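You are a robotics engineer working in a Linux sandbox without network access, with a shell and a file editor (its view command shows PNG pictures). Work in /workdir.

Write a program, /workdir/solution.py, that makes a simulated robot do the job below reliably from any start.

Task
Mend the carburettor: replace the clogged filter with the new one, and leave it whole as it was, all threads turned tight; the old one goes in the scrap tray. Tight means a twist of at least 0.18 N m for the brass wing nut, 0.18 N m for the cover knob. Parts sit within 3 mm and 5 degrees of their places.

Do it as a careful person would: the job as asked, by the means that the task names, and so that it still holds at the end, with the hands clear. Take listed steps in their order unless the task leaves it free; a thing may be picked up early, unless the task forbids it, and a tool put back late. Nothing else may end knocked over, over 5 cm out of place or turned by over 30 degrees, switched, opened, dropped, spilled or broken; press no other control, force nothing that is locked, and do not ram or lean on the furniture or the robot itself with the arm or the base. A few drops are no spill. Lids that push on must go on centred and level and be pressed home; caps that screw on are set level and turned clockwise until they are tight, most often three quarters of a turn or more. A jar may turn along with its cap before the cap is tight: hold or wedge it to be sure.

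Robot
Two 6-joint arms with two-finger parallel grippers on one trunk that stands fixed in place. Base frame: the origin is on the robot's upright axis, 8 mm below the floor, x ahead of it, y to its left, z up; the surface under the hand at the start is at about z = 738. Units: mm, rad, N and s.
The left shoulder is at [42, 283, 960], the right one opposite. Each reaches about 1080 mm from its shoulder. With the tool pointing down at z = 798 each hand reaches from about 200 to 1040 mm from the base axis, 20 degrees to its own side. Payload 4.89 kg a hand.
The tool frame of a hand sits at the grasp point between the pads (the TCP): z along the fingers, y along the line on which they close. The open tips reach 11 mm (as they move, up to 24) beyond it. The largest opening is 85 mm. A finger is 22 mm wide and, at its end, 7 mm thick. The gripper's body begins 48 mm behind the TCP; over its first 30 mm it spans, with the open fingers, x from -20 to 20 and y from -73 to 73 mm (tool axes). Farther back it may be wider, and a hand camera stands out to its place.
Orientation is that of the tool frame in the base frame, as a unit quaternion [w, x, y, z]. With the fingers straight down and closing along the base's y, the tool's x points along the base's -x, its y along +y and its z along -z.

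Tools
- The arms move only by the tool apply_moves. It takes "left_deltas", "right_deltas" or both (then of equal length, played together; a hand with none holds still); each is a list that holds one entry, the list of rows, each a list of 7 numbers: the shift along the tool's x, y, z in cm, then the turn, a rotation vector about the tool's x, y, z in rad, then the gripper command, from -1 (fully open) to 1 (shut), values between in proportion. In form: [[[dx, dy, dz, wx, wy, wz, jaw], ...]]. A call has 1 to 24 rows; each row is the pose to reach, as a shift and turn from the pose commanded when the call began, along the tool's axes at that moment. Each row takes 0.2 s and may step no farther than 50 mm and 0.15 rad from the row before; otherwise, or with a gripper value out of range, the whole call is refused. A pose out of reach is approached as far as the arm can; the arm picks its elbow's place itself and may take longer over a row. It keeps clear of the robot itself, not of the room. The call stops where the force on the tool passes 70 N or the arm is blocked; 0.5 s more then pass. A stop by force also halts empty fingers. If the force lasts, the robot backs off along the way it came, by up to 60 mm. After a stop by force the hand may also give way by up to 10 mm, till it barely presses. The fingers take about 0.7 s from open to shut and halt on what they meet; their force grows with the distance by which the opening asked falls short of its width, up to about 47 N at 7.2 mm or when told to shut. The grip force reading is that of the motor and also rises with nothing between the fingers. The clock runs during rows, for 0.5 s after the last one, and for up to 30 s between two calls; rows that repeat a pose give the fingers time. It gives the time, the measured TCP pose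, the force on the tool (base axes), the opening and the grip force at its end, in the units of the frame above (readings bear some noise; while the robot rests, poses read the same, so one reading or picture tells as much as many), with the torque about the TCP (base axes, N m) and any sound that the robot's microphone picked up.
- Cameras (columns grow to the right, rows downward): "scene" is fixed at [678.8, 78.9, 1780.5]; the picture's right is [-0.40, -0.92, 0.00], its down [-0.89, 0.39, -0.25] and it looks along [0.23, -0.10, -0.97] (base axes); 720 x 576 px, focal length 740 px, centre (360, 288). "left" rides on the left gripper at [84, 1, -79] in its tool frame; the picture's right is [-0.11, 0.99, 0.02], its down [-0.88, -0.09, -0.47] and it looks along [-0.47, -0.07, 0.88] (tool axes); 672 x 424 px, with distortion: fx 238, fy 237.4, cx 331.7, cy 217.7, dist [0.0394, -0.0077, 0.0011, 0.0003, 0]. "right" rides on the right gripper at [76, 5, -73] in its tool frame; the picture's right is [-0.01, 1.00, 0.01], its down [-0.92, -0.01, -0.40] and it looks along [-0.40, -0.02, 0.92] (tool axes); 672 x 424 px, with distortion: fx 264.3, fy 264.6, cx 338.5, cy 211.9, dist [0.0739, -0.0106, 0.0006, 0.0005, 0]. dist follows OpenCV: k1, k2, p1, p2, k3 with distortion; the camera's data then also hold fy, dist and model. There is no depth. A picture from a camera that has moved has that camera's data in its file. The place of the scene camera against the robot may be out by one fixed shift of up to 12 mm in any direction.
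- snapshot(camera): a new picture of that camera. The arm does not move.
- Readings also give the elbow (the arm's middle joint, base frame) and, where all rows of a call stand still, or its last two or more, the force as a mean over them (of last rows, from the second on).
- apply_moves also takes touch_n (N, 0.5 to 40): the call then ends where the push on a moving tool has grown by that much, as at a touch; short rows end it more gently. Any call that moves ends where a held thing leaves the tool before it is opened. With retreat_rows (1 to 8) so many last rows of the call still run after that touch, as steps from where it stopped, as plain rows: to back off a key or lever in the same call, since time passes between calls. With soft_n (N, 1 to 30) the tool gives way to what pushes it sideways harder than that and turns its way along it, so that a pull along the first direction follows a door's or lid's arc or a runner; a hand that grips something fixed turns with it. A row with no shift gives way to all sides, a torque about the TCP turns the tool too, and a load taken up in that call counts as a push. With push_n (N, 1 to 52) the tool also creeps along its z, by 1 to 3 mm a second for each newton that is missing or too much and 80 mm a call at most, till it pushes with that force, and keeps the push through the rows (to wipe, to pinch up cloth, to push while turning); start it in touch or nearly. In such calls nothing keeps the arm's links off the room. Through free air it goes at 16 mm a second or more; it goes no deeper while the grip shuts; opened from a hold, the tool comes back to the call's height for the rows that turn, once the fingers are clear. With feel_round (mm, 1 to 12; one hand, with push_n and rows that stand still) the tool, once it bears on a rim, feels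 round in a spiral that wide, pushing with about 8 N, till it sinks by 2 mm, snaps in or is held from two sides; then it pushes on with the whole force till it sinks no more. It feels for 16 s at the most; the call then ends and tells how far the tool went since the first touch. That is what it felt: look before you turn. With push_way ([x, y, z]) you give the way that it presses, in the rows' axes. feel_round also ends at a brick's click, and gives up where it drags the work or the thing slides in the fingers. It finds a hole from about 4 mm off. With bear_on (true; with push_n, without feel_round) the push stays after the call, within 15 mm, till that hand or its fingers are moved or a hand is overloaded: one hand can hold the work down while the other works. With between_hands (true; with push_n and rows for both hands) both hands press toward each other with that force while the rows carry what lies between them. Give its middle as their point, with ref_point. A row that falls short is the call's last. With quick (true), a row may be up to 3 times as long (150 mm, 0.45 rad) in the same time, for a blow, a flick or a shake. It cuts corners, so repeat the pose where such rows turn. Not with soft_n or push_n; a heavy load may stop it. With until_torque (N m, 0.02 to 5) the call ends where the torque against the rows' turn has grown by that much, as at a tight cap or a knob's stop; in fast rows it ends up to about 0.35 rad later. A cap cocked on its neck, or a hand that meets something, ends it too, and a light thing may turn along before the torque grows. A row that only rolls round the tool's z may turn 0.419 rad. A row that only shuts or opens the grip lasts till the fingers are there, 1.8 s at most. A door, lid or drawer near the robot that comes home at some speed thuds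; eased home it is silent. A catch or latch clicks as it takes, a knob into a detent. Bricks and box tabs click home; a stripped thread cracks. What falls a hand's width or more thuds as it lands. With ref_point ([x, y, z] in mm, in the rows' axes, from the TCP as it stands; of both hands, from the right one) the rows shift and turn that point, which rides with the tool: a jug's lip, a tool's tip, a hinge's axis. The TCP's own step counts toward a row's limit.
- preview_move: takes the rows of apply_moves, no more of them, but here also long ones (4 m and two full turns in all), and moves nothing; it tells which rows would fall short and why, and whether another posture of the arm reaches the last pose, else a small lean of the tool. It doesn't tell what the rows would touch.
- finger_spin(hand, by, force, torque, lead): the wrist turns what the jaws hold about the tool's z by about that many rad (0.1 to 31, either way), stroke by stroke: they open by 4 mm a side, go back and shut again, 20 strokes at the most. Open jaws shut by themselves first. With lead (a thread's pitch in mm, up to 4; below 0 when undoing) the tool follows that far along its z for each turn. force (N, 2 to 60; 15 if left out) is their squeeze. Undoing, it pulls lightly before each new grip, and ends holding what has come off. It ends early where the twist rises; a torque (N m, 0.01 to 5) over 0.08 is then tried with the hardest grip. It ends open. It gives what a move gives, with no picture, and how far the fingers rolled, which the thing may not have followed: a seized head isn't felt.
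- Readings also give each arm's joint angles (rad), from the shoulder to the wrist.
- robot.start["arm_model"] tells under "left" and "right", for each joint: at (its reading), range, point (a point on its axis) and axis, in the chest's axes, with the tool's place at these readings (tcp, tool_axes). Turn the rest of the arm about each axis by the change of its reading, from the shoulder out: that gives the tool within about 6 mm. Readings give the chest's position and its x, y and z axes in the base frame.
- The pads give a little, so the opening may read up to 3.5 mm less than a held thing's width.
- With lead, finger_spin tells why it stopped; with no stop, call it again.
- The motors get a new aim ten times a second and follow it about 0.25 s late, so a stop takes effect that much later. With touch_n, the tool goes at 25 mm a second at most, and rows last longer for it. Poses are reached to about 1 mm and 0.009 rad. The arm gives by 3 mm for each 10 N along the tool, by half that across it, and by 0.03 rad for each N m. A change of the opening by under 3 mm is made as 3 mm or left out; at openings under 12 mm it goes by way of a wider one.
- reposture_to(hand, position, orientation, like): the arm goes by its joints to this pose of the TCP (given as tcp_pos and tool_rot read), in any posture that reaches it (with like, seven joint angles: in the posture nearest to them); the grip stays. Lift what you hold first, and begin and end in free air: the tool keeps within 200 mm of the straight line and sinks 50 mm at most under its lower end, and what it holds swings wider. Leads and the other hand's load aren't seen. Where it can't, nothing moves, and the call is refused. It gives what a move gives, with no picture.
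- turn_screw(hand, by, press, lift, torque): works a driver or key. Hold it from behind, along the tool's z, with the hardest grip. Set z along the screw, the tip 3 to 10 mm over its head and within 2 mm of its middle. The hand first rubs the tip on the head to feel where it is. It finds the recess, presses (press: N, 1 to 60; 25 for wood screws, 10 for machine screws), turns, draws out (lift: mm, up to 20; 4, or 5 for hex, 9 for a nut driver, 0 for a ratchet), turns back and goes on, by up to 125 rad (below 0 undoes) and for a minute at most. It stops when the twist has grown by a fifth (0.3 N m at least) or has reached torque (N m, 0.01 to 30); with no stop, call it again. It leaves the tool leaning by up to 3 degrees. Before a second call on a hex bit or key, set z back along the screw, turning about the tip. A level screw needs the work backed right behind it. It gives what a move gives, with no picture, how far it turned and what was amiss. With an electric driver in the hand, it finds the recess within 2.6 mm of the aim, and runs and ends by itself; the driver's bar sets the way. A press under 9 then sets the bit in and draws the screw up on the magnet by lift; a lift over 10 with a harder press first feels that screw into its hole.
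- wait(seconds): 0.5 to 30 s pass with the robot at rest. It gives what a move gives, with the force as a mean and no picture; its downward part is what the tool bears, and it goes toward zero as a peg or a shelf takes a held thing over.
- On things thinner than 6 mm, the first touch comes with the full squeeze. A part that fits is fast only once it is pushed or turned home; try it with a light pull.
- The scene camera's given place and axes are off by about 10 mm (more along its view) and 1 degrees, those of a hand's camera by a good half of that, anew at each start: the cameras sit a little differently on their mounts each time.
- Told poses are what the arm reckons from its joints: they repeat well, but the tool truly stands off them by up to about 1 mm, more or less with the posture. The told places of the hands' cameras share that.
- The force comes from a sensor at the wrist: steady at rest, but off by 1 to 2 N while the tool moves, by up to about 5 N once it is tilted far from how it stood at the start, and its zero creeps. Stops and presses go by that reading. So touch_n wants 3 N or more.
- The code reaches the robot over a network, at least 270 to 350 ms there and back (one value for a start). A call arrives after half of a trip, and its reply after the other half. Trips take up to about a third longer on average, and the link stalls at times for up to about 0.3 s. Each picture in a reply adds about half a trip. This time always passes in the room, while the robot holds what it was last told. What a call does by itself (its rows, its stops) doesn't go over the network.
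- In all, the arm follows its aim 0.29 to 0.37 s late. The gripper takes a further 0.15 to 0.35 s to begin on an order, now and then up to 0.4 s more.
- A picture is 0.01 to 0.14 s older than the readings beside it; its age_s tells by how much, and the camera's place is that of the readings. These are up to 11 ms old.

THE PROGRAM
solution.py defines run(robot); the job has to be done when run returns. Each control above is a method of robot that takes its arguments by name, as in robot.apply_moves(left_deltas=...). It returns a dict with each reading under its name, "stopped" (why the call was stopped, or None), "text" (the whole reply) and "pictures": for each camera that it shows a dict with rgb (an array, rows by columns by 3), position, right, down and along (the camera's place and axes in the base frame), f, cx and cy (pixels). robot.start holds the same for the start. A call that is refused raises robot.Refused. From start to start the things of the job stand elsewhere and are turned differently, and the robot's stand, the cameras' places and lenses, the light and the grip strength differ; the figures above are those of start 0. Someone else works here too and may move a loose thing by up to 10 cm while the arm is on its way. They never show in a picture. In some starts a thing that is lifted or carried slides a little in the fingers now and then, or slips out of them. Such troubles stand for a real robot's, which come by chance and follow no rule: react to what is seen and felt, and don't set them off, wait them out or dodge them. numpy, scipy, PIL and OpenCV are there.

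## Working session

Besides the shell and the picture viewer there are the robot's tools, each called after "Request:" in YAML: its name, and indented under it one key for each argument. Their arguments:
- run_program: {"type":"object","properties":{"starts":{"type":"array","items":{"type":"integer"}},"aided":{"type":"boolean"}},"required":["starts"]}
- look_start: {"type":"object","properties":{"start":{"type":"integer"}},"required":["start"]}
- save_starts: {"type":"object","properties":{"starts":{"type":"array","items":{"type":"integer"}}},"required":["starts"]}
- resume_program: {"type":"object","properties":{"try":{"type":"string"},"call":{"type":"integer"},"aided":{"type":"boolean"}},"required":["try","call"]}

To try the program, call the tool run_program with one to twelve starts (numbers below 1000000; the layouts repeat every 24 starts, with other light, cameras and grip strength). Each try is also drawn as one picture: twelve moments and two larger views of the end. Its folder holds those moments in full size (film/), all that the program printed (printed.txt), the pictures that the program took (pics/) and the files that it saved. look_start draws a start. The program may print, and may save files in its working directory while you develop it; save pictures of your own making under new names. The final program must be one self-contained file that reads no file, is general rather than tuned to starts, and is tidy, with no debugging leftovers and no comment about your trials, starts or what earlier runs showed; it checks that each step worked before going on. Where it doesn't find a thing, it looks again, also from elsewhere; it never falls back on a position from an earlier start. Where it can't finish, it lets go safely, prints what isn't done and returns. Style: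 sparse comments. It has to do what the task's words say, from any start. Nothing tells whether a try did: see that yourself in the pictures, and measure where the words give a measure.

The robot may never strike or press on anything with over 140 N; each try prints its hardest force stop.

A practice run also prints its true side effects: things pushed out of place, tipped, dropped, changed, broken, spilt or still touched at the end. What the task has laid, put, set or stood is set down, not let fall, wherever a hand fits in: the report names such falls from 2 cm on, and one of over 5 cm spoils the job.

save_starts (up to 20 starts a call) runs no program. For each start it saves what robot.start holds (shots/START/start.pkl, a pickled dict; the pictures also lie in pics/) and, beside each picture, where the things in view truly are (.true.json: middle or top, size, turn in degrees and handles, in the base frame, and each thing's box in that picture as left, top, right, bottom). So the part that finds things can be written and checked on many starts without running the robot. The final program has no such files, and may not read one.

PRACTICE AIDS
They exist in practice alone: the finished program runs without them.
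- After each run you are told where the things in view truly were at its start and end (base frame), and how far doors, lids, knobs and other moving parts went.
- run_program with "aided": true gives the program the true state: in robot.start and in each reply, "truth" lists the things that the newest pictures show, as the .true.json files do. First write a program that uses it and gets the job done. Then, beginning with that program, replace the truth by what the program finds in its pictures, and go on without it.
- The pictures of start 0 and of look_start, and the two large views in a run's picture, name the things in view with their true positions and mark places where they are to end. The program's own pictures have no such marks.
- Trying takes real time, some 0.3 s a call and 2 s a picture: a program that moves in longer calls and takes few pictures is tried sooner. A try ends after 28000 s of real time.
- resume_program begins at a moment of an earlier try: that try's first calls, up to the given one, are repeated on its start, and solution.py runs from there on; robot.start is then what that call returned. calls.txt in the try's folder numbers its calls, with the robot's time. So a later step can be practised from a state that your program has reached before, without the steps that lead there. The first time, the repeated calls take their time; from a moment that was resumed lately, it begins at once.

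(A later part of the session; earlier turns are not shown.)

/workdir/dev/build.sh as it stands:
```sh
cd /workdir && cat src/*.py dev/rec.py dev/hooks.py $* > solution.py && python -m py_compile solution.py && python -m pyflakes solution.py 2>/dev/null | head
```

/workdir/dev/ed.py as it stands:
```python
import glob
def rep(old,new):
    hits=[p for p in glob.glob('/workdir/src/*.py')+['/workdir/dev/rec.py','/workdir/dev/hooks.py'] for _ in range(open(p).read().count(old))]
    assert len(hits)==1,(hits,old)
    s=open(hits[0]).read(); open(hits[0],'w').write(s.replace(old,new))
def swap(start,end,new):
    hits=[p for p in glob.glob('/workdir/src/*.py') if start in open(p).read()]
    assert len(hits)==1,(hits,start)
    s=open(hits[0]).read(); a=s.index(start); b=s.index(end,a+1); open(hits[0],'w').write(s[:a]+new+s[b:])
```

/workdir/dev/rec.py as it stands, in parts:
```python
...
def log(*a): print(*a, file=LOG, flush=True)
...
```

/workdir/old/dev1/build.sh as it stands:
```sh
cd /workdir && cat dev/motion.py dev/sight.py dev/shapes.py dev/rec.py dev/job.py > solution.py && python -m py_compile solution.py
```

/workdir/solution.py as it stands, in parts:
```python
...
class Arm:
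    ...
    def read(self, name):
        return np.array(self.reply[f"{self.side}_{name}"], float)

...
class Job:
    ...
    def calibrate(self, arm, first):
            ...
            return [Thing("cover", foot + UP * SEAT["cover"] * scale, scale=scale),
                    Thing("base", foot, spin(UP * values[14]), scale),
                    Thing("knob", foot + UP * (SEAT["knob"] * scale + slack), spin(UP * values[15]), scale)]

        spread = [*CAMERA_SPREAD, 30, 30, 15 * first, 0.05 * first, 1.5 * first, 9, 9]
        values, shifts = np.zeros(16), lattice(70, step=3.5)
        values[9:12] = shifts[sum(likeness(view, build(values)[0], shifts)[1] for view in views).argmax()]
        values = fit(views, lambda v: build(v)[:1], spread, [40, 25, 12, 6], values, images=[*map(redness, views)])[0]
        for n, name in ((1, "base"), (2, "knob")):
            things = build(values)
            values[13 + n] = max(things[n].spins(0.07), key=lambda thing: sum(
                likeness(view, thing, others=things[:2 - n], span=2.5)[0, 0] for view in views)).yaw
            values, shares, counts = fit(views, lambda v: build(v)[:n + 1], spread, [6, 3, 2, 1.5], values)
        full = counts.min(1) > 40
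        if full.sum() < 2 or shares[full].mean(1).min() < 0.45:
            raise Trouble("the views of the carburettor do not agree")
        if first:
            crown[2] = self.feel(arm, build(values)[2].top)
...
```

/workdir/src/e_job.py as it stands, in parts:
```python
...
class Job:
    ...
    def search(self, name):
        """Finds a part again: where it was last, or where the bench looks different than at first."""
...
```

```bash
cd /workdir && python - <<'E'
import glob,re,collections
n=0; C=collections.Counter()
for f in sorted(glob.glob('runs/*/log.txt')):
    L=[l for l in open(f) if l.startswith('      T mower carburettor [')]
    if not L: continue
    n+=1
    P=[list(map(int,re.search(r'\[(.*?)\]',l).group(1).split(','))) for l in L]
    m=max([((a[0]-b[0])**2+(a[1]-b[1])**2)**.5 for a,b in zip(P,P[1:])],default=0)
    if m>8: print(f,round(m))
    for nm in ('scrap tray','new filter'):
        L=[l for l in open(f) if l.startswith('      T %s ['%nm)]
        P=[list(map(int,re.search(r'\[(.*?)\]',l).group(1).split(','))) for l in L]
        if len(P)>1 and abs(P[0][2]-P[1][2])<2 and ((P[0][0]-P[1][0])**2+(P[0][1]-P[1][1])**2)**.5>15: C[nm]+=1
print(n,C)
E
ls runs/046_start5150; cat runs/046_start5150/*.txt | grep -v '^ ' | grep -v '^[=>]' | tail -20 | cut -c1-200
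```

```text
runs/045_start255/log.txt 14
144 Counter({'new filter': 4})
calls.txt
film
film.png
log.txt
pics
printed.txt
shots.pkl
solution.py
TROUBLE Trouble the knob is not to be found in ['search(knob)']
TROUBLE Trouble the knob is not to be found in ['search(knob)']
TROUBLE Trouble the knob is not to be found in ['search(knob)']
TROUBLE Trouble the knob is not to be found in ['search(knob)']
TROUBLE Trouble the knob is not to be found in ['search(knob)']
TROUBLE Trouble the knob is not to be found in ['search(knob)']
END cpu 2208.839159983
Trouble: the knob is not where it was
Trouble: the knob is not to be found
Trouble: the knob is not to be found
Trouble: the knob is not to be found
Trouble: the knob is not to be found
Trouble: the knob is not to be found
Trouble: the knob is not to be found
Trouble: the knob is not to be found
Trouble: the knob is not to be found
Trouble: the knob is not to be found
Trouble: the knob is not to be found
Trouble: the knob is not to be found
Not done: put back knob
```

```bash
cd /workdir && cat src/*.py > solution.py && python -m py_compile solution.py && awk 'length>120' solution.py; grep -n "open(\|pickle\|log(" solution.py; python - <<'E'
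import ast,re,collections
s=open('/workdir/solution.py').read()
t=ast.parse(s)
names=[n.name for n in ast.walk(t) if isinstance(n,(ast.FunctionDef,ast.ClassDef))]+[x.id for n in t.body if isinstance(n,ast.Assign) for tt in n.targets for x in ast.walk(tt) if isinstance(x,ast.Name)]
for n in set(names):
    if len(re.findall(r'\b'+n+r'\b',s))<2: print('unused',n)
# unused locals
for f in ast.walk(t):
    if isinstance(f,ast.FunctionDef):
        st={x.id for x in ast.walk(f) if isinstance(x,ast.Name) and isinstance(x.ctx,ast.Store)}|{a.arg for a in f.args.args}
        ld={x.id for x in ast.walk(f) if isinstance(x,ast.Name) and isinstance(x.ctx,ast.Load)}
        u=st-ld-{'_','self'}
        if u: print(f.name,u)
E
grep -n '#' solution.py
```

```text
362:# Ranges of log(red / green), log(green / blue) and log(brightness), less the cast that the bench's wood shows.
388:        red, green, blue = logs = np.log(np.moveaxis(self.rgb, -1, 0) + 6)
unused run
calibrate {'name'}
44:# Arms
179:            self.reply = self.robot.wait(seconds=0.5)  # The hand overshoots a stop and comes back.
231:# Shapes, in mm at the carburettor's nominal size
356:# Sight
362:# Ranges of log(red / green), log(green / blue) and log(brightness), less the cast that the bench's wood shows.
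568:    least = 0 if thing.name == "base" else 0.65  # share of the edges that has to be in sight
570:    glare = 0.6 * (thing.name == "nut" and len(views) == 1)  # In any one view, glare may wash out the brass.
616:# The bench
624:# Height and width where the pads go, least height of the fingertips, most tilt, and the axis to close along.
668:        self.mounted = dict.fromkeys(("old filter", "plate", "nut", "cover", "knob"), 0.0)  # height over its seat
670:        self.tried = []  # grasps since the last one that held
671:        self.room = self.tray = np.zeros(GRID.shape[:2])  # distance of each cell from the border
837:            # The stud has to pass the palm, and the flat parts need level fingertips.
847:# The job
909:    if "filter" in name and tilt > 1:  # Its ends are alike; the nearer one counts as its top.
924:        self.confirmed = None  # a part that a search found just where a single look had missed it
927:    # Getting about
967:    # Looking
1080:        if arm.lean > 0.8 or self.bench.where(name).tilt > 0.4:  # A single look would tell less than the last search.
1120:            if np.linalg.norm(thing.middle - bench.level(20)) < 52:  # The carburettor's own fittings mislead here.
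1167:    # Handling
1193:        least = arm.width - 4 if arm.squeeze else 2.5  # The nut holds by a wing, too.
1331:    # Threads
1429:    # Steps
```

```bash
cd /workdir && python - <<'E'
exec(open('dev/ed.py').read())
rep('''        for n, name in ((1, "base"), (2, "knob")):
''','''        for n in (1, 2):  # The base plate joins the fit, then the knob.
''')
E
cat src/*.py > solution.py && python -m py_compile solution.py && cp solution.py /tmp/sol_v047.py
```

```text
(no output)
```

Request:
run_program:
  starts: [312,313,314,315,316,317,318,319,320,321,322,323]

```text
start 312: the program ran to its end; ended at 949 s after 495 calls; force stops 0; side effects: none; picture: runs/047_start312/film.png
truly, at the start (base frame, mm): mower carburettor middle [858.0, 23.0, 811.0], turned -107.0 degrees; new filter middle [864.0, 320.0, 773.0], turned -8.0 degrees; air filter cover middle [858.0, 23.0, 832.0], turned -107.0 degrees; cover knob middle [858.0, 23.0, 883.0], turned -107.0 degrees; scrap tray top [1010.0, -253.0, 742.0], turned -66.0 degrees
truly, at the end (base frame, mm): mower carburettor middle [858.0, 23.0, 811.0], turned -107.0 degrees; air filter cover middle [858.0, 23.0, 832.0], turned -107.0 degrees; cover knob middle [858.0, 23.0, 883.0], turned 175.0 degrees; clogged filter middle [1014.0, -256.0, 768.0], turned -125.0 degrees; scrap tray top [1010.0, -253.0, 742.0], turned -66.0 degrees
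The filter is changed, both threads are tight, and the old filter is in the scrap tray.

start 313: the program ran to its end; ended at 1200 s after 583 calls; force stops 0; side effects: none; picture: runs/047_start313/film.png
truly, at the start (base frame, mm): mower carburettor middle [837.0, 160.0, 804.0], turned -61.0 degrees; new filter middle [755.0, 332.0, 761.0], turned -115.0 degrees; air filter cover middle [837.0, 160.0, 822.0], turned -61.0 degrees; cover knob middle [837.0, 160.0, 869.0], turned -61.0 degrees; scrap tray top [922.0, -103.0, 741.0], turned -71.0 degrees
truly, at the end (base frame, mm): mower carburettor middle [837.0, 161.0, 804.0], turned -62.0 degrees; air filter cover middle [838.0, 161.0, 822.0], turned -59.0 degrees; cover knob middle [837.0, 161.0, 869.0], turned 126.0 degrees; clogged filter middle [920.0, -103.0, 765.0], turned -62.0 degrees; scrap tray top [922.0, -103.0, 741.0], turned -71.0 degrees
Trouble: the new filter did not sit in its place
The filter is changed, both threads are tight, and the old filter is in the scrap tray.

start 314: the program ran to its end; ended at 991 s after 513 calls; force stops 0; side effects: none; picture: runs/047_start314/film.png
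truly, at the start (base frame, mm): mower carburettor middle [864.0, 39.0, 795.0], turned -62.0 degrees; new filter middle [767.0, 289.0, 751.0], turned 83.0 degrees; air filter cover middle [864.0, 39.0, 814.0], turned -62.0 degrees; cover knob middle [864.0, 39.0, 862.0], turned -62.0 degrees; scrap tray top [914.0, -271.0, 731.0], turned -91.0 degrees
truly, at the end (base frame, mm): mower carburettor middle [865.0, 40.0, 795.0], turned -62.0 degrees; air filter cover middle [865.0, 40.0, 814.0], turned -61.0 degrees; cover knob middle [865.0, 40.0, 862.0], turned 72.0 degrees; clogged filter middle [915.0, -272.0, 755.0], turned -83.0 degrees; scrap tray top [914.0, -271.0, 731.0], turned -91.0 degrees
The filter is changed, both threads are tight, and the old filter is in the scrap tray.

start 315: the program ran to its end; ended at 1046 s after 509 calls; force stops 0; side effects: none; picture: runs/047_start315/film.png
truly, at the start (base frame, mm): mower carburettor middle [781.0, -36.0, 808.0], turned -171.0 degrees; new filter middle [815.0, 154.0, 761.0], turned -98.0 degrees; air filter cover middle [781.0, -36.0, 828.0], turned -171.0 degrees; cover knob middle [781.0, -36.0, 880.0], turned 98.0 degrees; scrap tray top [967.0, -300.0, 739.0], turned -103.0 degrees; scrap tray middle [967.0, -300.0, 750.0], turned -103.0 degrees
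truly, at the end (base frame, mm): mower carburettor middle [780.0, -36.0, 808.0], turned -172.0 degrees; new filter middle [780.0, -37.0, 812.0], turned -109.0 degrees; filter end plate middle [780.0, -36.0, 842.0], turned -172.0 degrees; air filter cover middle [780.0, -36.0, 828.0], turned -172.0 degrees; cover knob middle [780.0, -36.0, 879.0], turned -80.0 degrees; clogged filter middle [969.0, -299.0, 765.0], turned 169.0 degrees; scrap tray top [967.0, -300.0, 739.0], turned -103.0 degrees
The filter is changed, both threads are tight, and the old filter is in the scrap tray.

start 316: the program ran to its end; ended at 974 s after 494 calls; force stops 0; side effects: none; picture: runs/047_start316/film.png
truly, at the start (base frame, mm): mower carburettor middle [827.0, 28.0, 802.0], turned -108.0 degrees; new filter middle [885.0, 352.0, 769.0], turned 107.0 degrees; air filter cover middle [827.0, 28.0, 821.0], turned -108.0 degrees; cover knob middle [827.0, 28.0, 867.0], turned -108.0 degrees; scrap tray top [904.0, -209.0, 740.0], turned -103.0 degrees; scrap tray middle [904.0, -209.0, 751.0], turned -103.0 degrees
truly, at the end (base frame, mm): mower carburettor middle [828.0, 28.0, 802.0], turned -109.0 degrees; air filter cover middle [828.0, 28.0, 821.0], turned -109.0 degrees; cover knob middle [828.0, 28.0, 867.0], turned -85.0 degrees; clogged filter middle [906.0, -210.0, 764.0], turned -125.0 degrees; scrap tray top [904.0, -209.0, 740.0], turned -103.0 degrees
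The filter is changed, both threads are tight, and the old filter is in the scrap tray.

start 317: the program ran to its end; ended at 1151 s after 557 calls; force stops 0; side effects: none; picture: runs/047_start317/film.png
truly, at the start (base frame, mm): mower carburettor middle [837.0, 135.0, 802.0], turned -93.0 degrees; new filter middle [844.0, 384.0, 761.0], turned -128.0 degrees; air filter cover middle [837.0, 135.0, 823.0], turned -93.0 degrees; cover knob middle [837.0, 135.0, 878.0], turned 78.0 degrees; scrap tray top [946.0, -122.0, 729.0], turned -127.0 degrees
truly, at the end (base frame, mm): mower carburettor middle [837.0, 135.0, 802.0], turned -93.0 degrees; air filter cover middle [837.0, 135.0, 823.0], turned -94.0 degrees; cover knob middle [837.0, 135.0, 876.0], turned 19.0 degrees; clogged filter middle [949.0, -118.0, 756.0], turned -111.0 degrees; scrap tray top [946.0, -122.0, 729.0], turned -127.0 degrees
Trouble: the plate is not where it was
The filter is changed, both threads are tight, and the old filter is in the scrap tray.

start 318: the program ran to its end; ended at 1007 s after 515 calls; force stops 0; side effects: none; picture: runs/047_start318/film.png
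truly, at the start (base frame, mm): mower carburettor middle [830.0, 99.0, 789.0], turned -37.0 degrees; new filter middle [969.0, 361.0, 755.0], turned 139.0 degrees; air filter cover middle [830.0, 99.0, 807.0], turned -37.0 degrees; cover knob middle [830.0, 99.0, 853.0], turned -37.0 degrees; scrap tray top [965.0, -89.0, 727.0], turned -57.0 degrees
truly, at the end (base frame, mm): mower carburettor middle [830.0, 101.0, 789.0], turned -38.0 degrees; air filter cover middle [830.0, 100.0, 807.0], turned -37.0 degrees; cover knob middle [830.0, 101.0, 853.0], turned 116.0 degrees; clogged filter middle [964.0, -86.0, 750.0], turned -38.0 degrees; scrap tray top [965.0, -89.0, 727.0], turned -57.0 degrees
The filter is changed, both threads are tight, and the old filter is in the scrap tray.

start 319: the program ran to its end; ended at 1152 s after 544 calls; force stops 0; side effects: none; picture: runs/047_start319/film.png
truly, at the start (base frame, mm): mower carburettor middle [832.0, 184.0, 798.0], turned -64.0 degrees; new filter middle [746.0, 349.0, 752.0], turned 46.0 degrees; air filter cover middle [832.0, 184.0, 818.0], turned -64.0 degrees; cover knob middle [832.0, 184.0, 869.0], turned -162.0 degrees; scrap tray top [887.0, -90.0, 730.0], turned -72.0 degrees
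truly, at the end (base frame, mm): mower carburettor middle [828.0, 192.0, 798.0], turned -66.0 degrees; air filter cover middle [828.0, 192.0, 818.0], turned -66.0 degrees; cover knob middle [828.0, 192.0, 868.0], turned 165.0 degrees; clogged filter middle [893.0, -92.0, 756.0], turned -82.0 degrees; scrap tray top [887.0, -90.0, 730.0], turned -72.0 degrees
Trouble: the carburettor has moved
The filter is changed, both threads are tight, and the old filter is in the scrap tray.

start 320: the program ran to its end; ended at 1097 s after 537 calls; force stops 0; side effects: none; picture: runs/047_start320/film.png
truly, at the start (base frame, mm): mower carburettor middle [805.0, 77.0, 813.0], turned -77.0 degrees; new filter middle [895.0, 278.0, 774.0], turned -35.0 degrees; air filter cover middle [805.0, 77.0, 833.0], turned -77.0 degrees; cover knob middle [805.0, 77.0, 886.0], turned 63.0 degrees; scrap tray top [922.0, -118.0, 743.0], turned -66.0 degrees
truly, at the end (base frame, mm): mower carburettor middle [808.0, 76.0, 813.0], turned -82.0 degrees; air filter cover middle [808.0, 77.0, 833.0], turned -82.0 degrees; cover knob middle [808.0, 76.0, 884.0], turned 161.0 degrees; clogged filter middle [921.0, -113.0, 769.0], turned -90.0 degrees; scrap tray top [922.0, -118.0, 743.0], turned -66.0 degrees
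The filter is changed, both threads are tight, and the old filter is in the scrap tray.

start 321: the program ran to its end; ended at 1183 s after 574 calls; force stops 0; side effects: none; picture: runs/047_start321/film.png
truly, at the start (base frame, mm): mower carburettor middle [808.0, 90.0, 792.0], turned -89.0 degrees; new filter middle [960.0, 319.0, 751.0], turned 173.0 degrees; air filter cover middle [808.0, 90.0, 812.0], turned -89.0 degrees; cover knob middle [808.0, 90.0, 861.0], turned -89.0 degrees; scrap tray top [923.0, -143.0, 727.0], turned -115.0 degrees
truly, at the end (base frame, mm): mower carburettor middle [804.0, 83.0, 792.0], turned -91.0 degrees; air filter cover middle [805.0, 82.0, 812.0], turned -90.0 degrees; cover knob middle [804.0, 83.0, 861.0], turned -24.0 degrees; clogged filter middle [928.0, -144.0, 751.0], turned -105.0 degrees; scrap tray top [923.0, -143.0, 727.0], turned -115.0 degrees
Trouble: the carburettor has moved
The filter is changed, both threads are tight, and the old filter is in the scrap tray.

start 322: the program ran to its end; ended at 1030 s after 499 calls; force stops 0; side effects: none; picture: runs/047_start322/film.png
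truly, at the start (base frame, mm): mower carburettor middle [918.0, 170.0, 805.0], turned -118.0 degrees; new filter middle [798.0, 419.0, 770.0], turned -84.0 degrees; air filter cover middle [918.0, 170.0, 824.0], turned -118.0 degrees; cover knob middle [918.0, 170.0, 873.0], turned 86.0 degrees; scrap tray top [974.0, -119.0, 741.0], turned -76.0 degrees; air cleaner board middle [890.0, 434.0, 741.0], turned -90.0 degrees
truly, at the end (base frame, mm): mower carburettor middle [918.0, 170.0, 805.0], turned -118.0 degrees; air filter cover middle [919.0, 170.0, 824.0], turned -118.0 degrees; cover knob middle [918.0, 170.0, 871.0], turned -58.0 degrees; clogged filter middle [978.0, -116.0, 765.0], turned -134.0 degrees; scrap tray top [974.0, -119.0, 741.0], turned -76.0 degrees
The filter is changed, both threads are tight, and the old filter is in the scrap tray.

start 323: the program ran to its end; ended at 971 s after 485 calls; force stops 0; side effects: none; picture: runs/047_start323/film.png
truly, at the start (base frame, mm): mower carburettor middle [837.0, 100.0, 795.0], turned -62.0 degrees; new filter middle [976.0, 335.0, 760.0], turned -63.0 degrees; air filter cover middle [837.0, 100.0, 814.0], turned -62.0 degrees; cover knob middle [837.0, 100.0, 861.0], turned -62.0 degrees; scrap tray top [892.0, -145.0, 732.0], turned -48.0 degrees; scrap tray middle [892.0, -145.0, 743.0], turned -48.0 degrees
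truly, at the end (base frame, mm): mower carburettor middle [838.0, 102.0, 795.0], turned -64.0 degrees; air filter cover middle [838.0, 102.0, 814.0], turned -65.0 degrees; cover knob middle [838.0, 102.0, 861.0], turned 57.0 degrees; clogged filter middle [890.0, -145.0, 756.0], turned -78.0 degrees; scrap tray top [892.0, -145.0, 732.0], turned -48.0 degrees
The filter is changed, both threads are tight, and the old filter is in the scrap tray.
```

View /workdir/runs/047_start319/film.png

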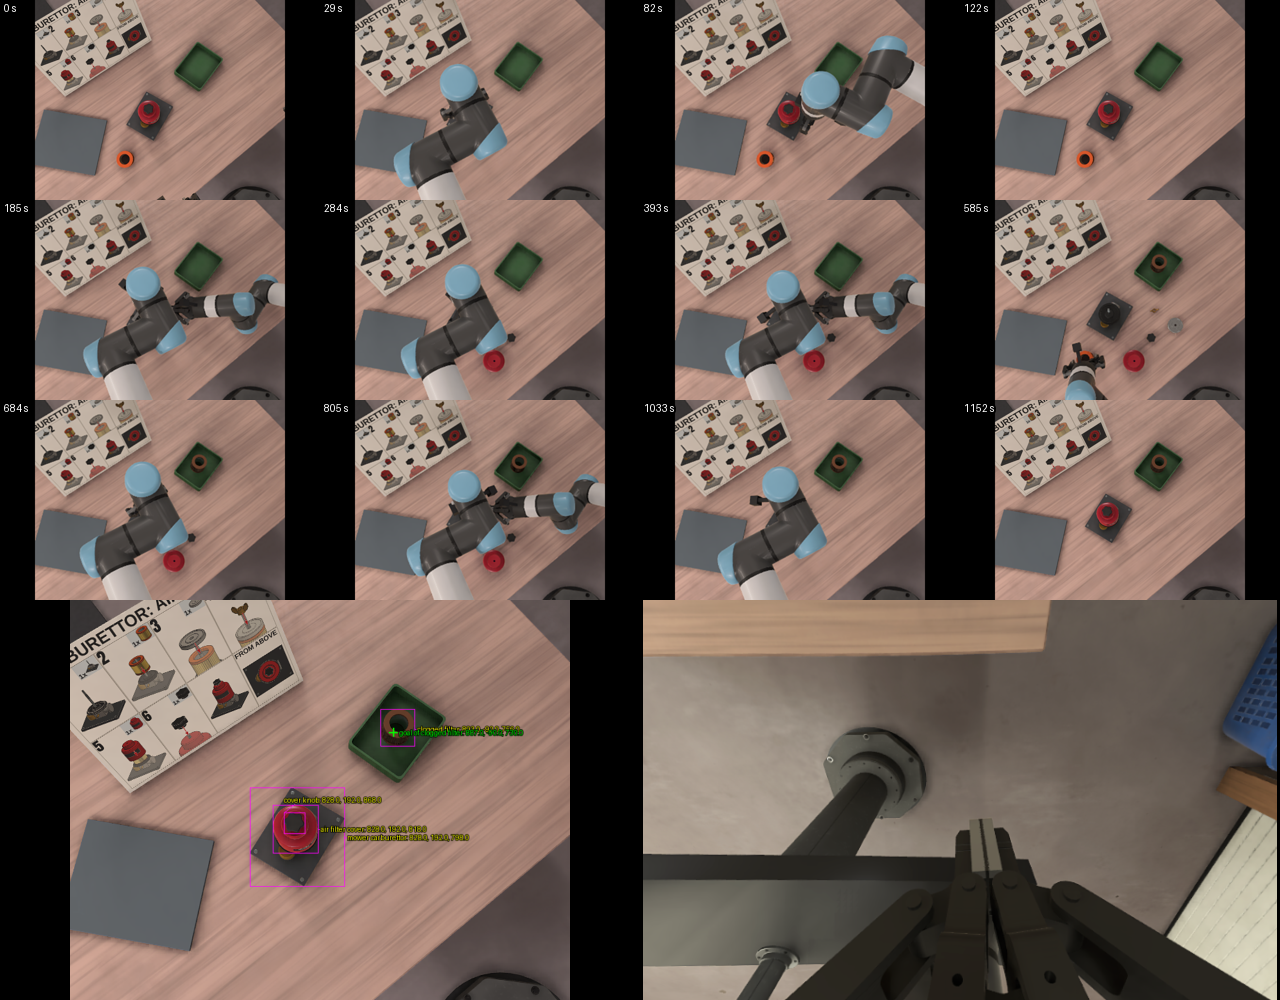

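```bash
cd /workdir && cmp solution.py /tmp/sol_v047.py && ls runs/047_start319 runs/047_start319/film && head -20 runs/047_start319/calls.txt | cut -c1-250
```

```text
runs/047_start319:
calls.txt
film
film.png
pics
printed.txt
solution.py

runs/047_start319/film:
00_0s.png
01_29s.png
02_82s.png
03_122s.png
04_185s.png
05_284s.png
06_393s.png
07_585s.png
08_684s.png
09_805s.png
10_1033s.png
11_1152s.png
1 2.0 s apply_moves
2 2.5 s snapshot
3 5.4 s apply_moves
4 7.5 s apply_moves
5 7.9 s snapshot
6 10.8 s apply_moves
7 11.2 s snapshot
8 15.8 s apply_moves
9 16.2 s snapshot
10 18.9 s apply_moves
11 20.6 s apply_moves
12 21.1 s snapshot
13 23.1 s apply_moves
14 25.3 s apply_moves
15 25.6 s snapshot
16 27.7 s apply_moves
17 28.9 s apply_moves
18 29.3 s snapshot
19 31.4 s apply_moves
20 32.6 s apply_moves
```

Request:
run_program:
  starts: [324,325,326,327,328,329,330,331,332,333,334,335]

```text
start 324: the program ran to its end; ended at 1027 s after 506 calls; force stops 0; side effects: none; picture: runs/048_start324/film.png
truly, at the start (base frame, mm): mower carburettor middle [906.0, 167.0, 811.0], turned -5.0 degrees; new filter middle [869.0, 422.0, 770.0], turned -13.0 degrees; air filter cover middle [906.0, 167.0, 832.0], turned -5.0 degrees; cover knob middle [906.0, 167.0, 885.0], turned -5.0 degrees; scrap tray top [1011.0, -56.0, 738.0], turned -89.0 degrees
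truly, at the end (base frame, mm): mower carburettor middle [906.0, 167.0, 811.0], turned -5.0 degrees; air filter cover middle [906.0, 166.0, 832.0], turned -5.0 degrees; cover knob middle [906.0, 167.0, 885.0], turned -78.0 degrees; clogged filter middle [1000.0, -99.0, 765.0], turned -21.0 degrees; scrap tray top [1011.0, -56.0, 738.0], turned -89.0 degrees
The filter is changed, both threads are tight, and the old filter is in the scrap tray.

start 325: the program ran to its end; ended at 1087 s after 532 calls; force stops 0; side effects: none; picture: runs/048_start325/film.png
truly, at the start (base frame, mm): mower carburettor middle [823.0, 157.0, 807.0], turned -128.0 degrees; new filter middle [788.0, 380.0, 769.0], turned 123.0 degrees; air filter cover middle [823.0, 157.0, 827.0], turned -128.0 degrees; cover knob middle [823.0, 157.0, 877.0], turned -128.0 degrees; scrap tray top [860.0, -85.0, 740.0], turned -114.0 degrees; scrap tray middle [860.0, -85.0, 750.0], turned -114.0 degrees
truly, at the end (base frame, mm): mower carburettor middle [823.0, 157.0, 807.0], turned -128.0 degrees; air filter cover middle [824.0, 157.0, 827.0], turned -128.0 degrees; cover knob middle [823.0, 157.0, 877.0], turned 37.0 degrees; clogged filter middle [862.0, -83.0, 765.0], turned -143.0 degrees; scrap tray top [860.0, -85.0, 740.0], turned -114.0 degrees
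The filter is changed, both threads are tight, and the old filter is in the scrap tray.

start 326: the program ran to its end; ended at 1100 s after 538 calls; force stops 0; side effects: none; picture: runs/048_start326/film.png
truly, at the start (base frame, mm): mower carburettor middle [864.0, 186.0, 797.0], turned -65.0 degrees; new filter middle [908.0, 422.0, 760.0], turned -126.0 degrees; air filter cover middle [864.0, 186.0, 817.0], turned -65.0 degrees; cover knob middle [864.0, 186.0, 867.0], turned -65.0 degrees; scrap tray top [1001.0, -55.0, 729.0], turned -89.0 degrees
truly, at the end (base frame, mm): mower carburettor middle [864.0, 186.0, 797.0], turned -64.0 degrees; air filter cover middle [864.0, 187.0, 817.0], turned -64.0 degrees; cover knob middle [864.0, 186.0, 867.0], turned -31.0 degrees; clogged filter middle [986.0, -78.0, 755.0], turned -82.0 degrees; scrap tray top [1001.0, -55.0, 729.0], turned -89.0 degrees
The filter is changed, both threads are tight, and the old filter is in the scrap tray.

start 327: the program ran to its end; ended at 952 s after 488 calls; force stops 0; side effects: none; picture: runs/048_start327/film.png
truly, at the start (base frame, mm): mower carburettor middle [756.0, -43.0, 807.0], turned -88.0 degrees; new filter middle [848.0, 254.0, 769.0], turned 45.0 degrees; air filter cover middle [756.0, -43.0, 828.0], turned -88.0 degrees; cover knob middle [756.0, -43.0, 880.0], turned -88.0 degrees; scrap tray top [844.0, -298.0, 737.0], turned -62.0 degrees; scrap tray middle [844.0, -298.0, 747.0], turned -62.0 degrees
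truly, at the end (base frame, mm): mower carburettor middle [756.0, -43.0, 807.0], turned -89.0 degrees; new filter middle [756.0, -43.0, 812.0], turned 23.0 degrees; air filter cover middle [756.0, -43.0, 828.0], turned -90.0 degrees; brass wing nut middle [756.0, -43.0, 855.0], turned -97.0 degrees; cover knob middle [756.0, -43.0, 880.0], turned -60.0 degrees; clogged filter middle [843.0, -296.0, 764.0], turned -107.0 degrees; scrap tray top [844.0, -298.0, 737.0], turned -62.0 degrees
The filter is changed, both threads are tight, and the old filter is in the scrap tray.

start 328: the program ran to its end; ended at 1098 s after 548 calls; force stops 0; side effects: none; picture: runs/048_start328/film.png
truly, at the start (base frame, mm): mower carburettor middle [828.0, 96.0, 794.0], turned -79.0 degrees; new filter middle [954.0, 346.0, 758.0], turned 131.0 degrees; air filter cover middle [828.0, 96.0, 813.0], turned -79.0 degrees; cover knob middle [828.0, 96.0, 863.0], turned -84.0 degrees; scrap tray top [977.0, -141.0, 728.0], turned -74.0 degrees
truly, at the end (base frame, mm): mower carburettor middle [819.0, 97.0, 794.0], turned -79.0 degrees; air filter cover middle [820.0, 97.0, 813.0], turned -80.0 degrees; cover knob middle [819.0, 97.0, 862.0], turned -171.0 degrees; clogged filter middle [980.0, -141.0, 753.0], turned -96.0 degrees; scrap tray top [977.0, -141.0, 728.0], turned -74.0 degrees
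Trouble: the carburettor has moved
The filter is changed, both threads are tight, and the old filter is in the scrap tray.

start 329: the program ran to its end; ended at 1140 s after 554 calls; force stops 0; side effects: none; picture: runs/048_start329/film.png
truly, at the start (base frame, mm): mower carburettor middle [909.0, 231.0, 791.0], turned -53.0 degrees; new filter middle [790.0, 398.0, 749.0], turned -140.0 degrees; air filter cover middle [909.0, 231.0, 809.0], turned -53.0 degrees; cover knob middle [909.0, 231.0, 855.0], turned -53.0 degrees; scrap tray top [1016.0, -29.0, 729.0], turned -110.0 degrees
truly, at the end (base frame, mm): mower carburettor middle [911.0, 231.0, 791.0], turned -54.0 degrees; air filter cover middle [911.0, 231.0, 809.0], turned -54.0 degrees; cover knob middle [911.0, 231.0, 855.0], turned 34.0 degrees; clogged filter middle [991.0, -56.0, 752.0], turned -73.0 degrees; scrap tray top [1016.0, -29.0, 729.0], turned -110.0 degrees
Trouble: the old filter slipped out of the fingers
Trouble: the old filter slipped out of the fingers
The filter is changed, both threads are tight, and the old filter is in the scrap tray.

start 330: the program ran to its end; ended at 1227 s after 623 calls; force stops 0; side effects: none; picture: runs/048_start330/film.png
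truly, at the start (base frame, mm): mower carburettor middle [871.0, 108.0, 793.0], turned -70.0 degrees; new filter middle [984.0, 360.0, 758.0], turned 101.0 degrees; air filter cover middle [871.0, 108.0, 813.0], turned -70.0 degrees; cover knob middle [871.0, 108.0, 862.0], turned -150.0 degrees; scrap tray top [1031.0, -115.0, 727.0], turned -136.0 degrees
truly, at the end (base frame, mm): mower carburettor middle [872.0, 108.0, 793.0], turned -70.0 degrees; air filter cover middle [872.0, 107.0, 813.0], turned -70.0 degrees; cover knob middle [872.0, 108.0, 861.0], turned 176.0 degrees; clogged filter middle [1000.0, -124.0, 752.0], turned -86.0 degrees; scrap tray top [1031.0, -115.0, 727.0], turned -136.0 degrees
Trouble: the views of the carburettor do not agree
The filter is changed, both threads are tight, and the old filter is in the scrap tray.

start 331: the program ran to its end; ended at 994 s after 489 calls; force stops 0; side effects: none; picture: runs/048_start331/film.png
truly, at the start (base frame, mm): mower carburettor middle [815.0, -95.0, 790.0], turned -72.0 degrees; new filter middle [873.0, 117.0, 755.0], turned 168.0 degrees; air filter cover middle [815.0, -95.0, 810.0], turned -72.0 degrees; cover knob middle [815.0, -95.0, 858.0], turned -72.0 degrees; scrap tray top [859.0, -389.0, 725.0], turned -110.0 degrees; scrap tray middle [859.0, -389.0, 735.0], turned -110.0 degrees
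truly, at the end (base frame, mm): mower carburettor middle [815.0, -95.0, 790.0], turned -72.0 degrees; new filter middle [815.0, -95.0, 795.0], turned 156.0 degrees; air filter cover middle [815.0, -95.0, 810.0], turned -71.0 degrees; cover knob middle [815.0, -95.0, 858.0], turned 126.0 degrees; clogged filter middle [865.0, -390.0, 749.0], turned -93.0 degrees; scrap tray top [859.0, -389.0, 725.0], turned -110.0 degrees
The filter is changed, both threads are tight, and the old filter is in the scrap tray.

start 332: the program ran to its end; ended at 1090 s after 549 calls; force stops 0; side effects: none; picture: runs/048_start332/film.png
truly, at the start (base frame, mm): mower carburettor middle [861.0, -9.0, 792.0], turned -110.0 degrees; new filter middle [879.0, 200.0, 755.0], turned -42.0 degrees; air filter cover middle [861.0, -9.0, 812.0], turned -110.0 degrees; cover knob middle [861.0, -9.0, 864.0], turned -132.0 degrees; scrap tray top [910.0, -268.0, 725.0], turned -127.0 degrees; scrap tray middle [910.0, -268.0, 734.0], turned -127.0 degrees
truly, at the end (base frame, mm): mower carburettor middle [861.0, -9.0, 792.0], turned -110.0 degrees; filter end plate middle [861.0, -8.0, 826.0], turned -106.0 degrees; air filter cover middle [861.0, -9.0, 812.0], turned -110.0 degrees; cover knob middle [861.0, -9.0, 862.0], turned 16.0 degrees; clogged filter middle [915.0, -263.0, 750.0], turned -129.0 degrees; scrap tray top [910.0, -268.0, 725.0], turned -127.0 degrees
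Trouble: the old filter slipped out of the fingers
Trouble: the plate is not where it was
The filter is changed, both threads are tight, and the old filter is in the scrap tray.

start 333: the program ran to its end; ended at 1082 s after 561 calls; force stops 0; side effects: none; picture: runs/048_start333/film.png
truly, at the start (base frame, mm): mower carburettor middle [865.0, 68.0, 806.0], turned -111.0 degrees; new filter middle [842.0, 363.0, 766.0], turned 164.0 degrees; air filter cover middle [865.0, 68.0, 826.0], turned -111.0 degrees; cover knob middle [865.0, 68.0, 876.0], turned -111.0 degrees; scrap tray top [893.0, -168.0, 738.0], turned -105.0 degrees; scrap tray middle [893.0, -168.0, 749.0], turned -105.0 degrees
truly, at the end (base frame, mm): mower carburettor middle [864.0, 70.0, 806.0], turned -110.0 degrees; air filter cover middle [864.0, 70.0, 826.0], turned -109.0 degrees; cover knob middle [864.0, 70.0, 876.0], turned -27.0 degrees; clogged filter middle [895.0, -164.0, 763.0], turned -125.0 degrees; scrap tray top [893.0, -168.0, 738.0], turned -105.0 degrees
The filter is changed, both threads are tight, and the old filter is in the scrap tray.

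start 334: the program ran to its end; ended at 1097 s after 550 calls; force stops 0; side effects: none; picture: runs/048_start334/film.png
truly, at the start (base frame, mm): mower carburettor middle [882.0, 230.0, 799.0], turned -105.0 degrees; new filter middle [945.0, 466.0, 765.0], turned 163.0 degrees; air filter cover middle [882.0, 230.0, 818.0], turned -105.0 degrees; cover knob middle [882.0, 230.0, 866.0], turned 172.0 degrees; scrap tray top [1012.0, 13.0, 736.0], turned -94.0 degrees
truly, at the end (base frame, mm): mower carburettor middle [882.0, 230.0, 799.0], turned -105.0 degrees; air filter cover middle [882.0, 230.0, 818.0], turned -105.0 degrees; cover knob middle [882.0, 230.0, 865.0], turned 69.0 degrees; clogged filter middle [995.0, 51.0, 760.0], turned -107.0 degrees; scrap tray top [1012.0, 13.0, 736.0], turned -94.0 degrees
The filter is changed, both threads are tight, and the old filter is in the scrap tray.

start 335: the program ran to its end; ended at 1022 s after 532 calls; force stops 0; side effects: none; picture: runs/048_start335/film.png
truly, at the start (base frame, mm): mower carburettor middle [870.0, 160.0, 787.0], turned -50.0 degrees; new filter middle [973.0, 351.0, 753.0], turned 128.0 degrees; air filter cover middle [870.0, 160.0, 805.0], turned -50.0 degrees; cover knob middle [870.0, 160.0, 853.0], turned 23.0 degrees; scrap tray top [1012.0, -96.0, 725.0], turned -83.0 degrees
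truly, at the end (base frame, mm): mower carburettor middle [872.0, 161.0, 787.0], turned -52.0 degrees; air filter cover middle [872.0, 160.0, 805.0], turned -51.0 degrees; cover knob middle [872.0, 161.0, 851.0], turned 122.0 degrees; clogged filter middle [993.0, -104.0, 748.0], turned -67.0 degrees; scrap tray top [1012.0, -96.0, 725.0], turned -83.0 degrees
Trouble: the plate is not where it was
The filter is changed, both threads are tight, and the old filter is in the scrap tray.
```

View /workdir/runs/048_start329/film.png

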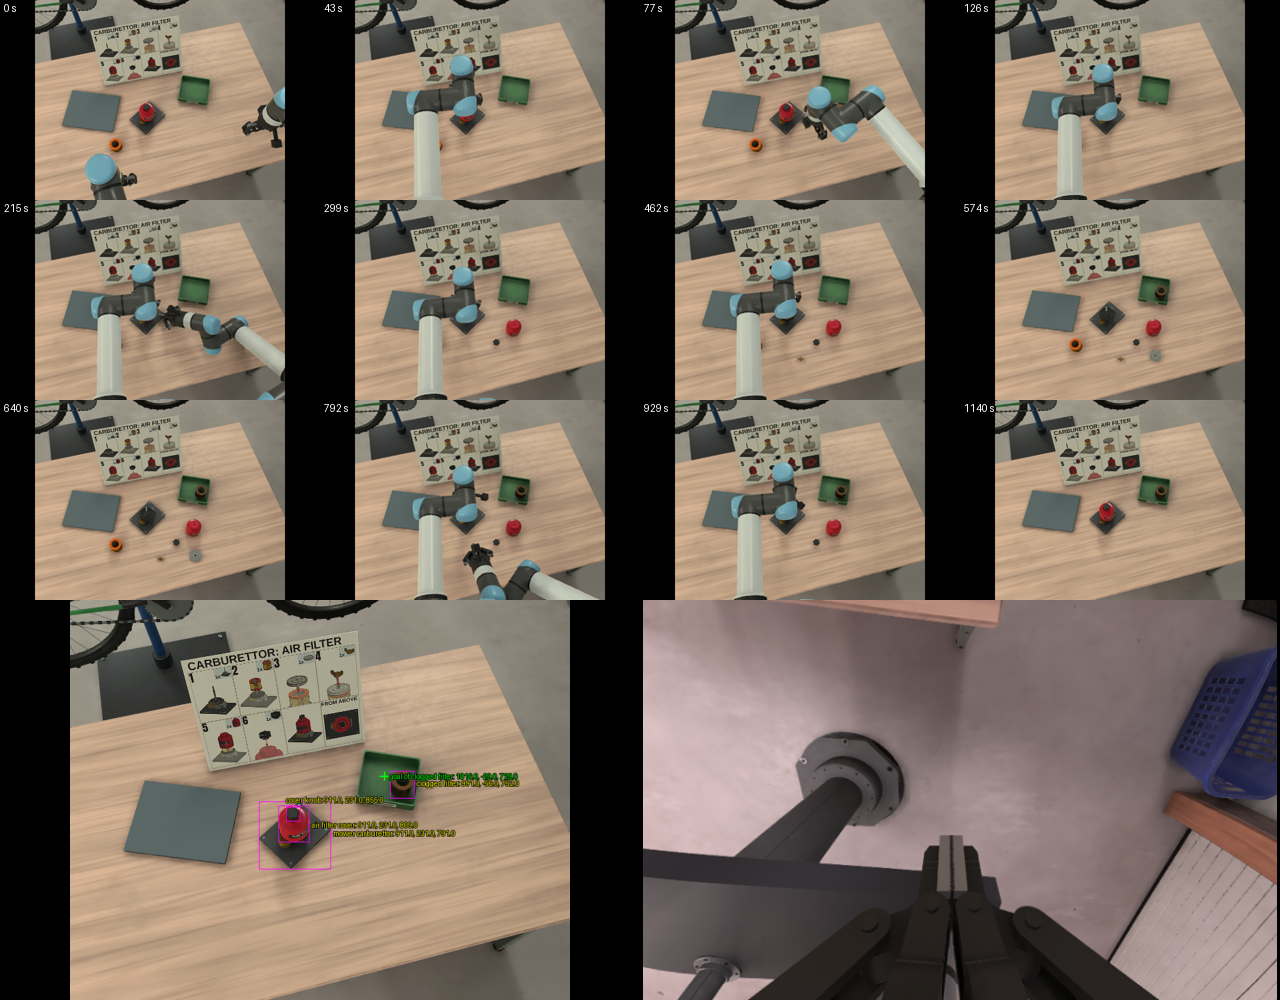

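View /workdir/runs/048_start324/film.png

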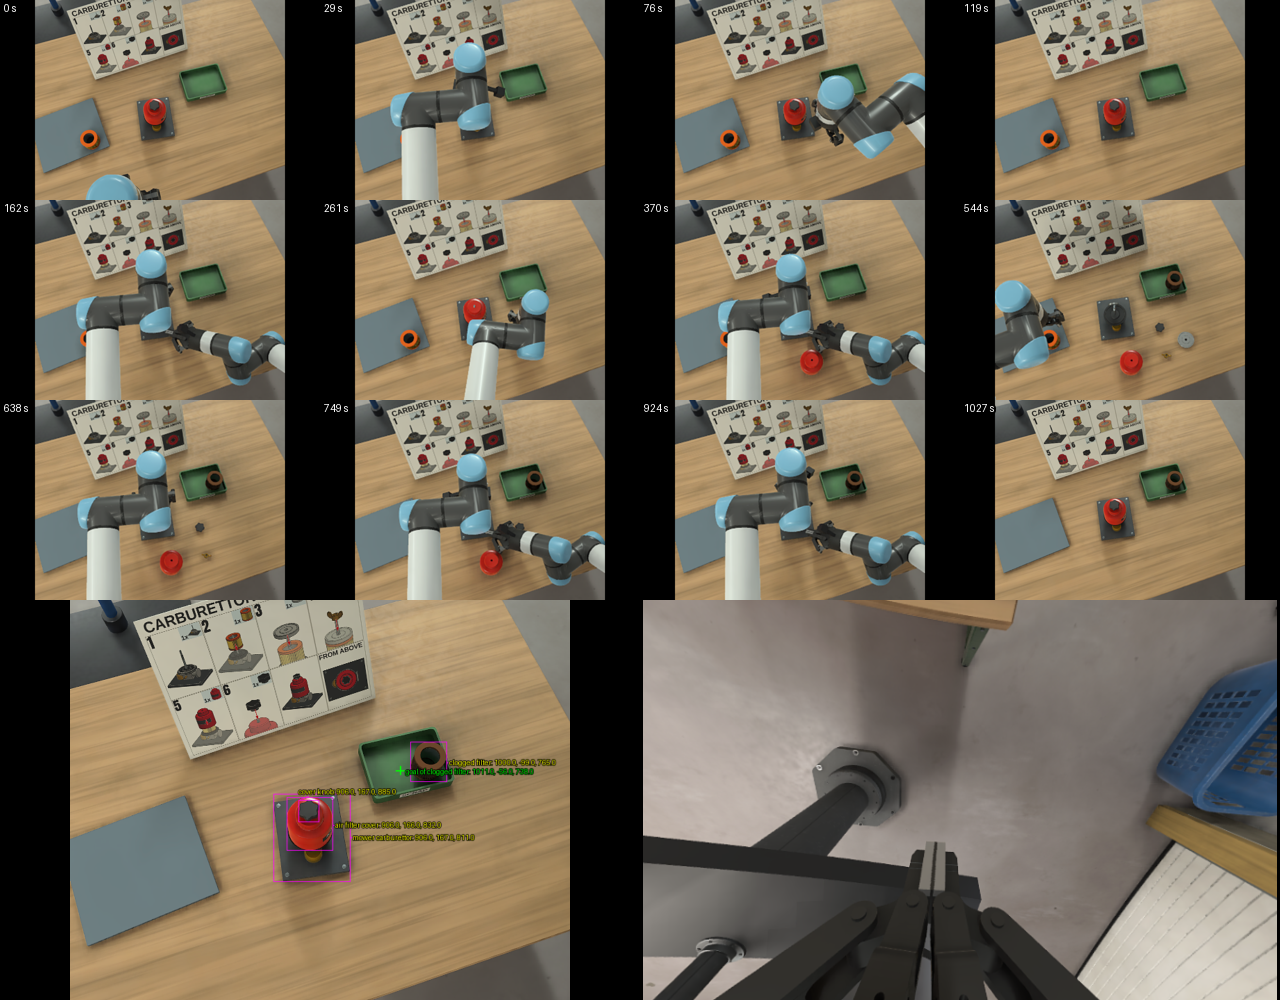

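```bash
cd /workdir && cat dev/sum.py dev/story.py dev/tw.py
```

```text
import sys,glob,re,pickle,numpy as np
for d in sorted(glob.glob('/workdir/runs/%s_*'%sys.argv[1]),key=lambda d:int(d.split('start')[-1])):
    L=open(d+'/log.txt').read().split('\n'); T={}; out=[]; first={}; tw=[]; on=False; step=''; ev=[]
    def off(n):
        c=T['mower carburettor']; t=T.get(n,[0]*7); return '%s(%d,%d,t%d,z%d)'%(n.split()[-1][:3],t[0]-c[0],t[1]-c[1],t[4],round(t[5]-c[5]-{'filter':51.85,'plate':103.6,'nut':111.8,'cover':51.85,'knob':135}[n.split()[-1]]*(c[6]-c[5])/146))
    N={'new filter':'new filter','plate':'filter end plate','nut':'brass wing nut','cover':'air filter cover','knob':'cover knob'}
    for l in L:
        m=re.match(r'      T (.*?) (\[.*)',l)
        if m: T[m[1]]=[int(x) for x in re.findall(r'-?\d+',m[2])]; first.setdefault(m[1],T[m[1]])
        if l.startswith('> put_back(cover') and T and not out: out=[off(N[n]) for n in('new filter','plate','nut')]
        if re.match('>+ tighten',l): on=True; tw.append([])
        if l.startswith('= tighten'): on=False
        m=re.search(r'M \[.*?, .*?, (.*?)\]',l)
        if on and m: tw[-1].append(float(m[1]))
    if T and out:
        out+=[off(N[n]) for n in('cover','knob')]; c,f=T['mower carburettor'],first['mower carburettor']
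        out.append('carb(%d,%d,y%d) covyaw %d'%(c[0]-f[0],c[1]-f[1],c[3]-f[3],(T[N['cover']][3]-c[3]+180)%360-180))
    print(d.split('/')[-1],*out,'tw',[(len(t),sorted(t)[-2],max(t)) for t in tw],'holds',sum(l.startswith('= steadying') for l in L),'low',sum(l.startswith('= lower') for l in L),'tr',sum(l.startswith('TROUBLE') for l in L))
import sys,re
TRUE = {"old filter": "clogged filter", "new filter": "new filter", "plate": "filter end plate", "nut": "brass wing nut", "cover": "air filter cover", "knob": "cover knob"}
run=sys.argv[1]; lim=int(sys.argv[2])
for a in sys.argv[3:]:
    s,name=a.split(':'); name=name.replace('_',' '); T=None; shown=None; out=[]; on=False
    for i,l in enumerate(open(f'/workdir/runs/{run}_start{s}/log.txt'),1):
        l=re.sub(' +',' ',l.strip())
        if l.startswith('T '+TRUE[name]): T=l[len(TRUE[name])+3:]
        m=re.search(r'\(shot (\d+)',l)
        if m: shot=m[1]
        if l.startswith('TROUBLE') and name in l: on=True
        if on and name in l and l.startswith(('TROUBLE','= examine','= pick')):
            l=re.sub(r" in \[.*'(\w+)\(.*",r' @\1',l).replace('TROUBLE Trouble','!!').replace(name+' ','')
            l=re.sub(r'(\d\d+|\d(?=\.\d?[ \]]))\.\d*',r'\1',l)
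            out.append('%d s%s %s %s'%(i,shot,l,'  TRUE '+T if T!=shown else '')); shown=T
    print('==',a); print('\n'.join(out[:lim]))
import re,sys
for d in sys.argv[1:]:
    on=False; out=''; yaw=None
    for l in open(d+'/log.txt'):
        m=re.search(r'T mower.*yaw (-?\d+)',l)
        if m: yaw=int(m[1])
        if re.match(r'>+ (tighten|crack)',l): on=True; out=l.split()[1][:5]+' y%s:'%yaw
        elif on and (l.startswith(('= tighten','>')) or (out.startswith('crack') and 'snap' in l)): on=False; print(d[5:],out,'y%s'%yaw,l[2:30].strip() if l[0]=='=' else '')
        elif on:
            m=re.search(r'F \[.*?, .*?, (.*?)\] M \[.*?, .*?, (.*?)\]',l)
            if m and ' wait ' not in l: out+=' '+m[2].replace('0.','.')
            if l.startswith('= torque'): out+='('+l.split()[-1].replace('0.','.')+')'
```

```bash
cd /workdir && sh dev/build.sh; wc -l solution.py
```

```text
1629 solution.py
```

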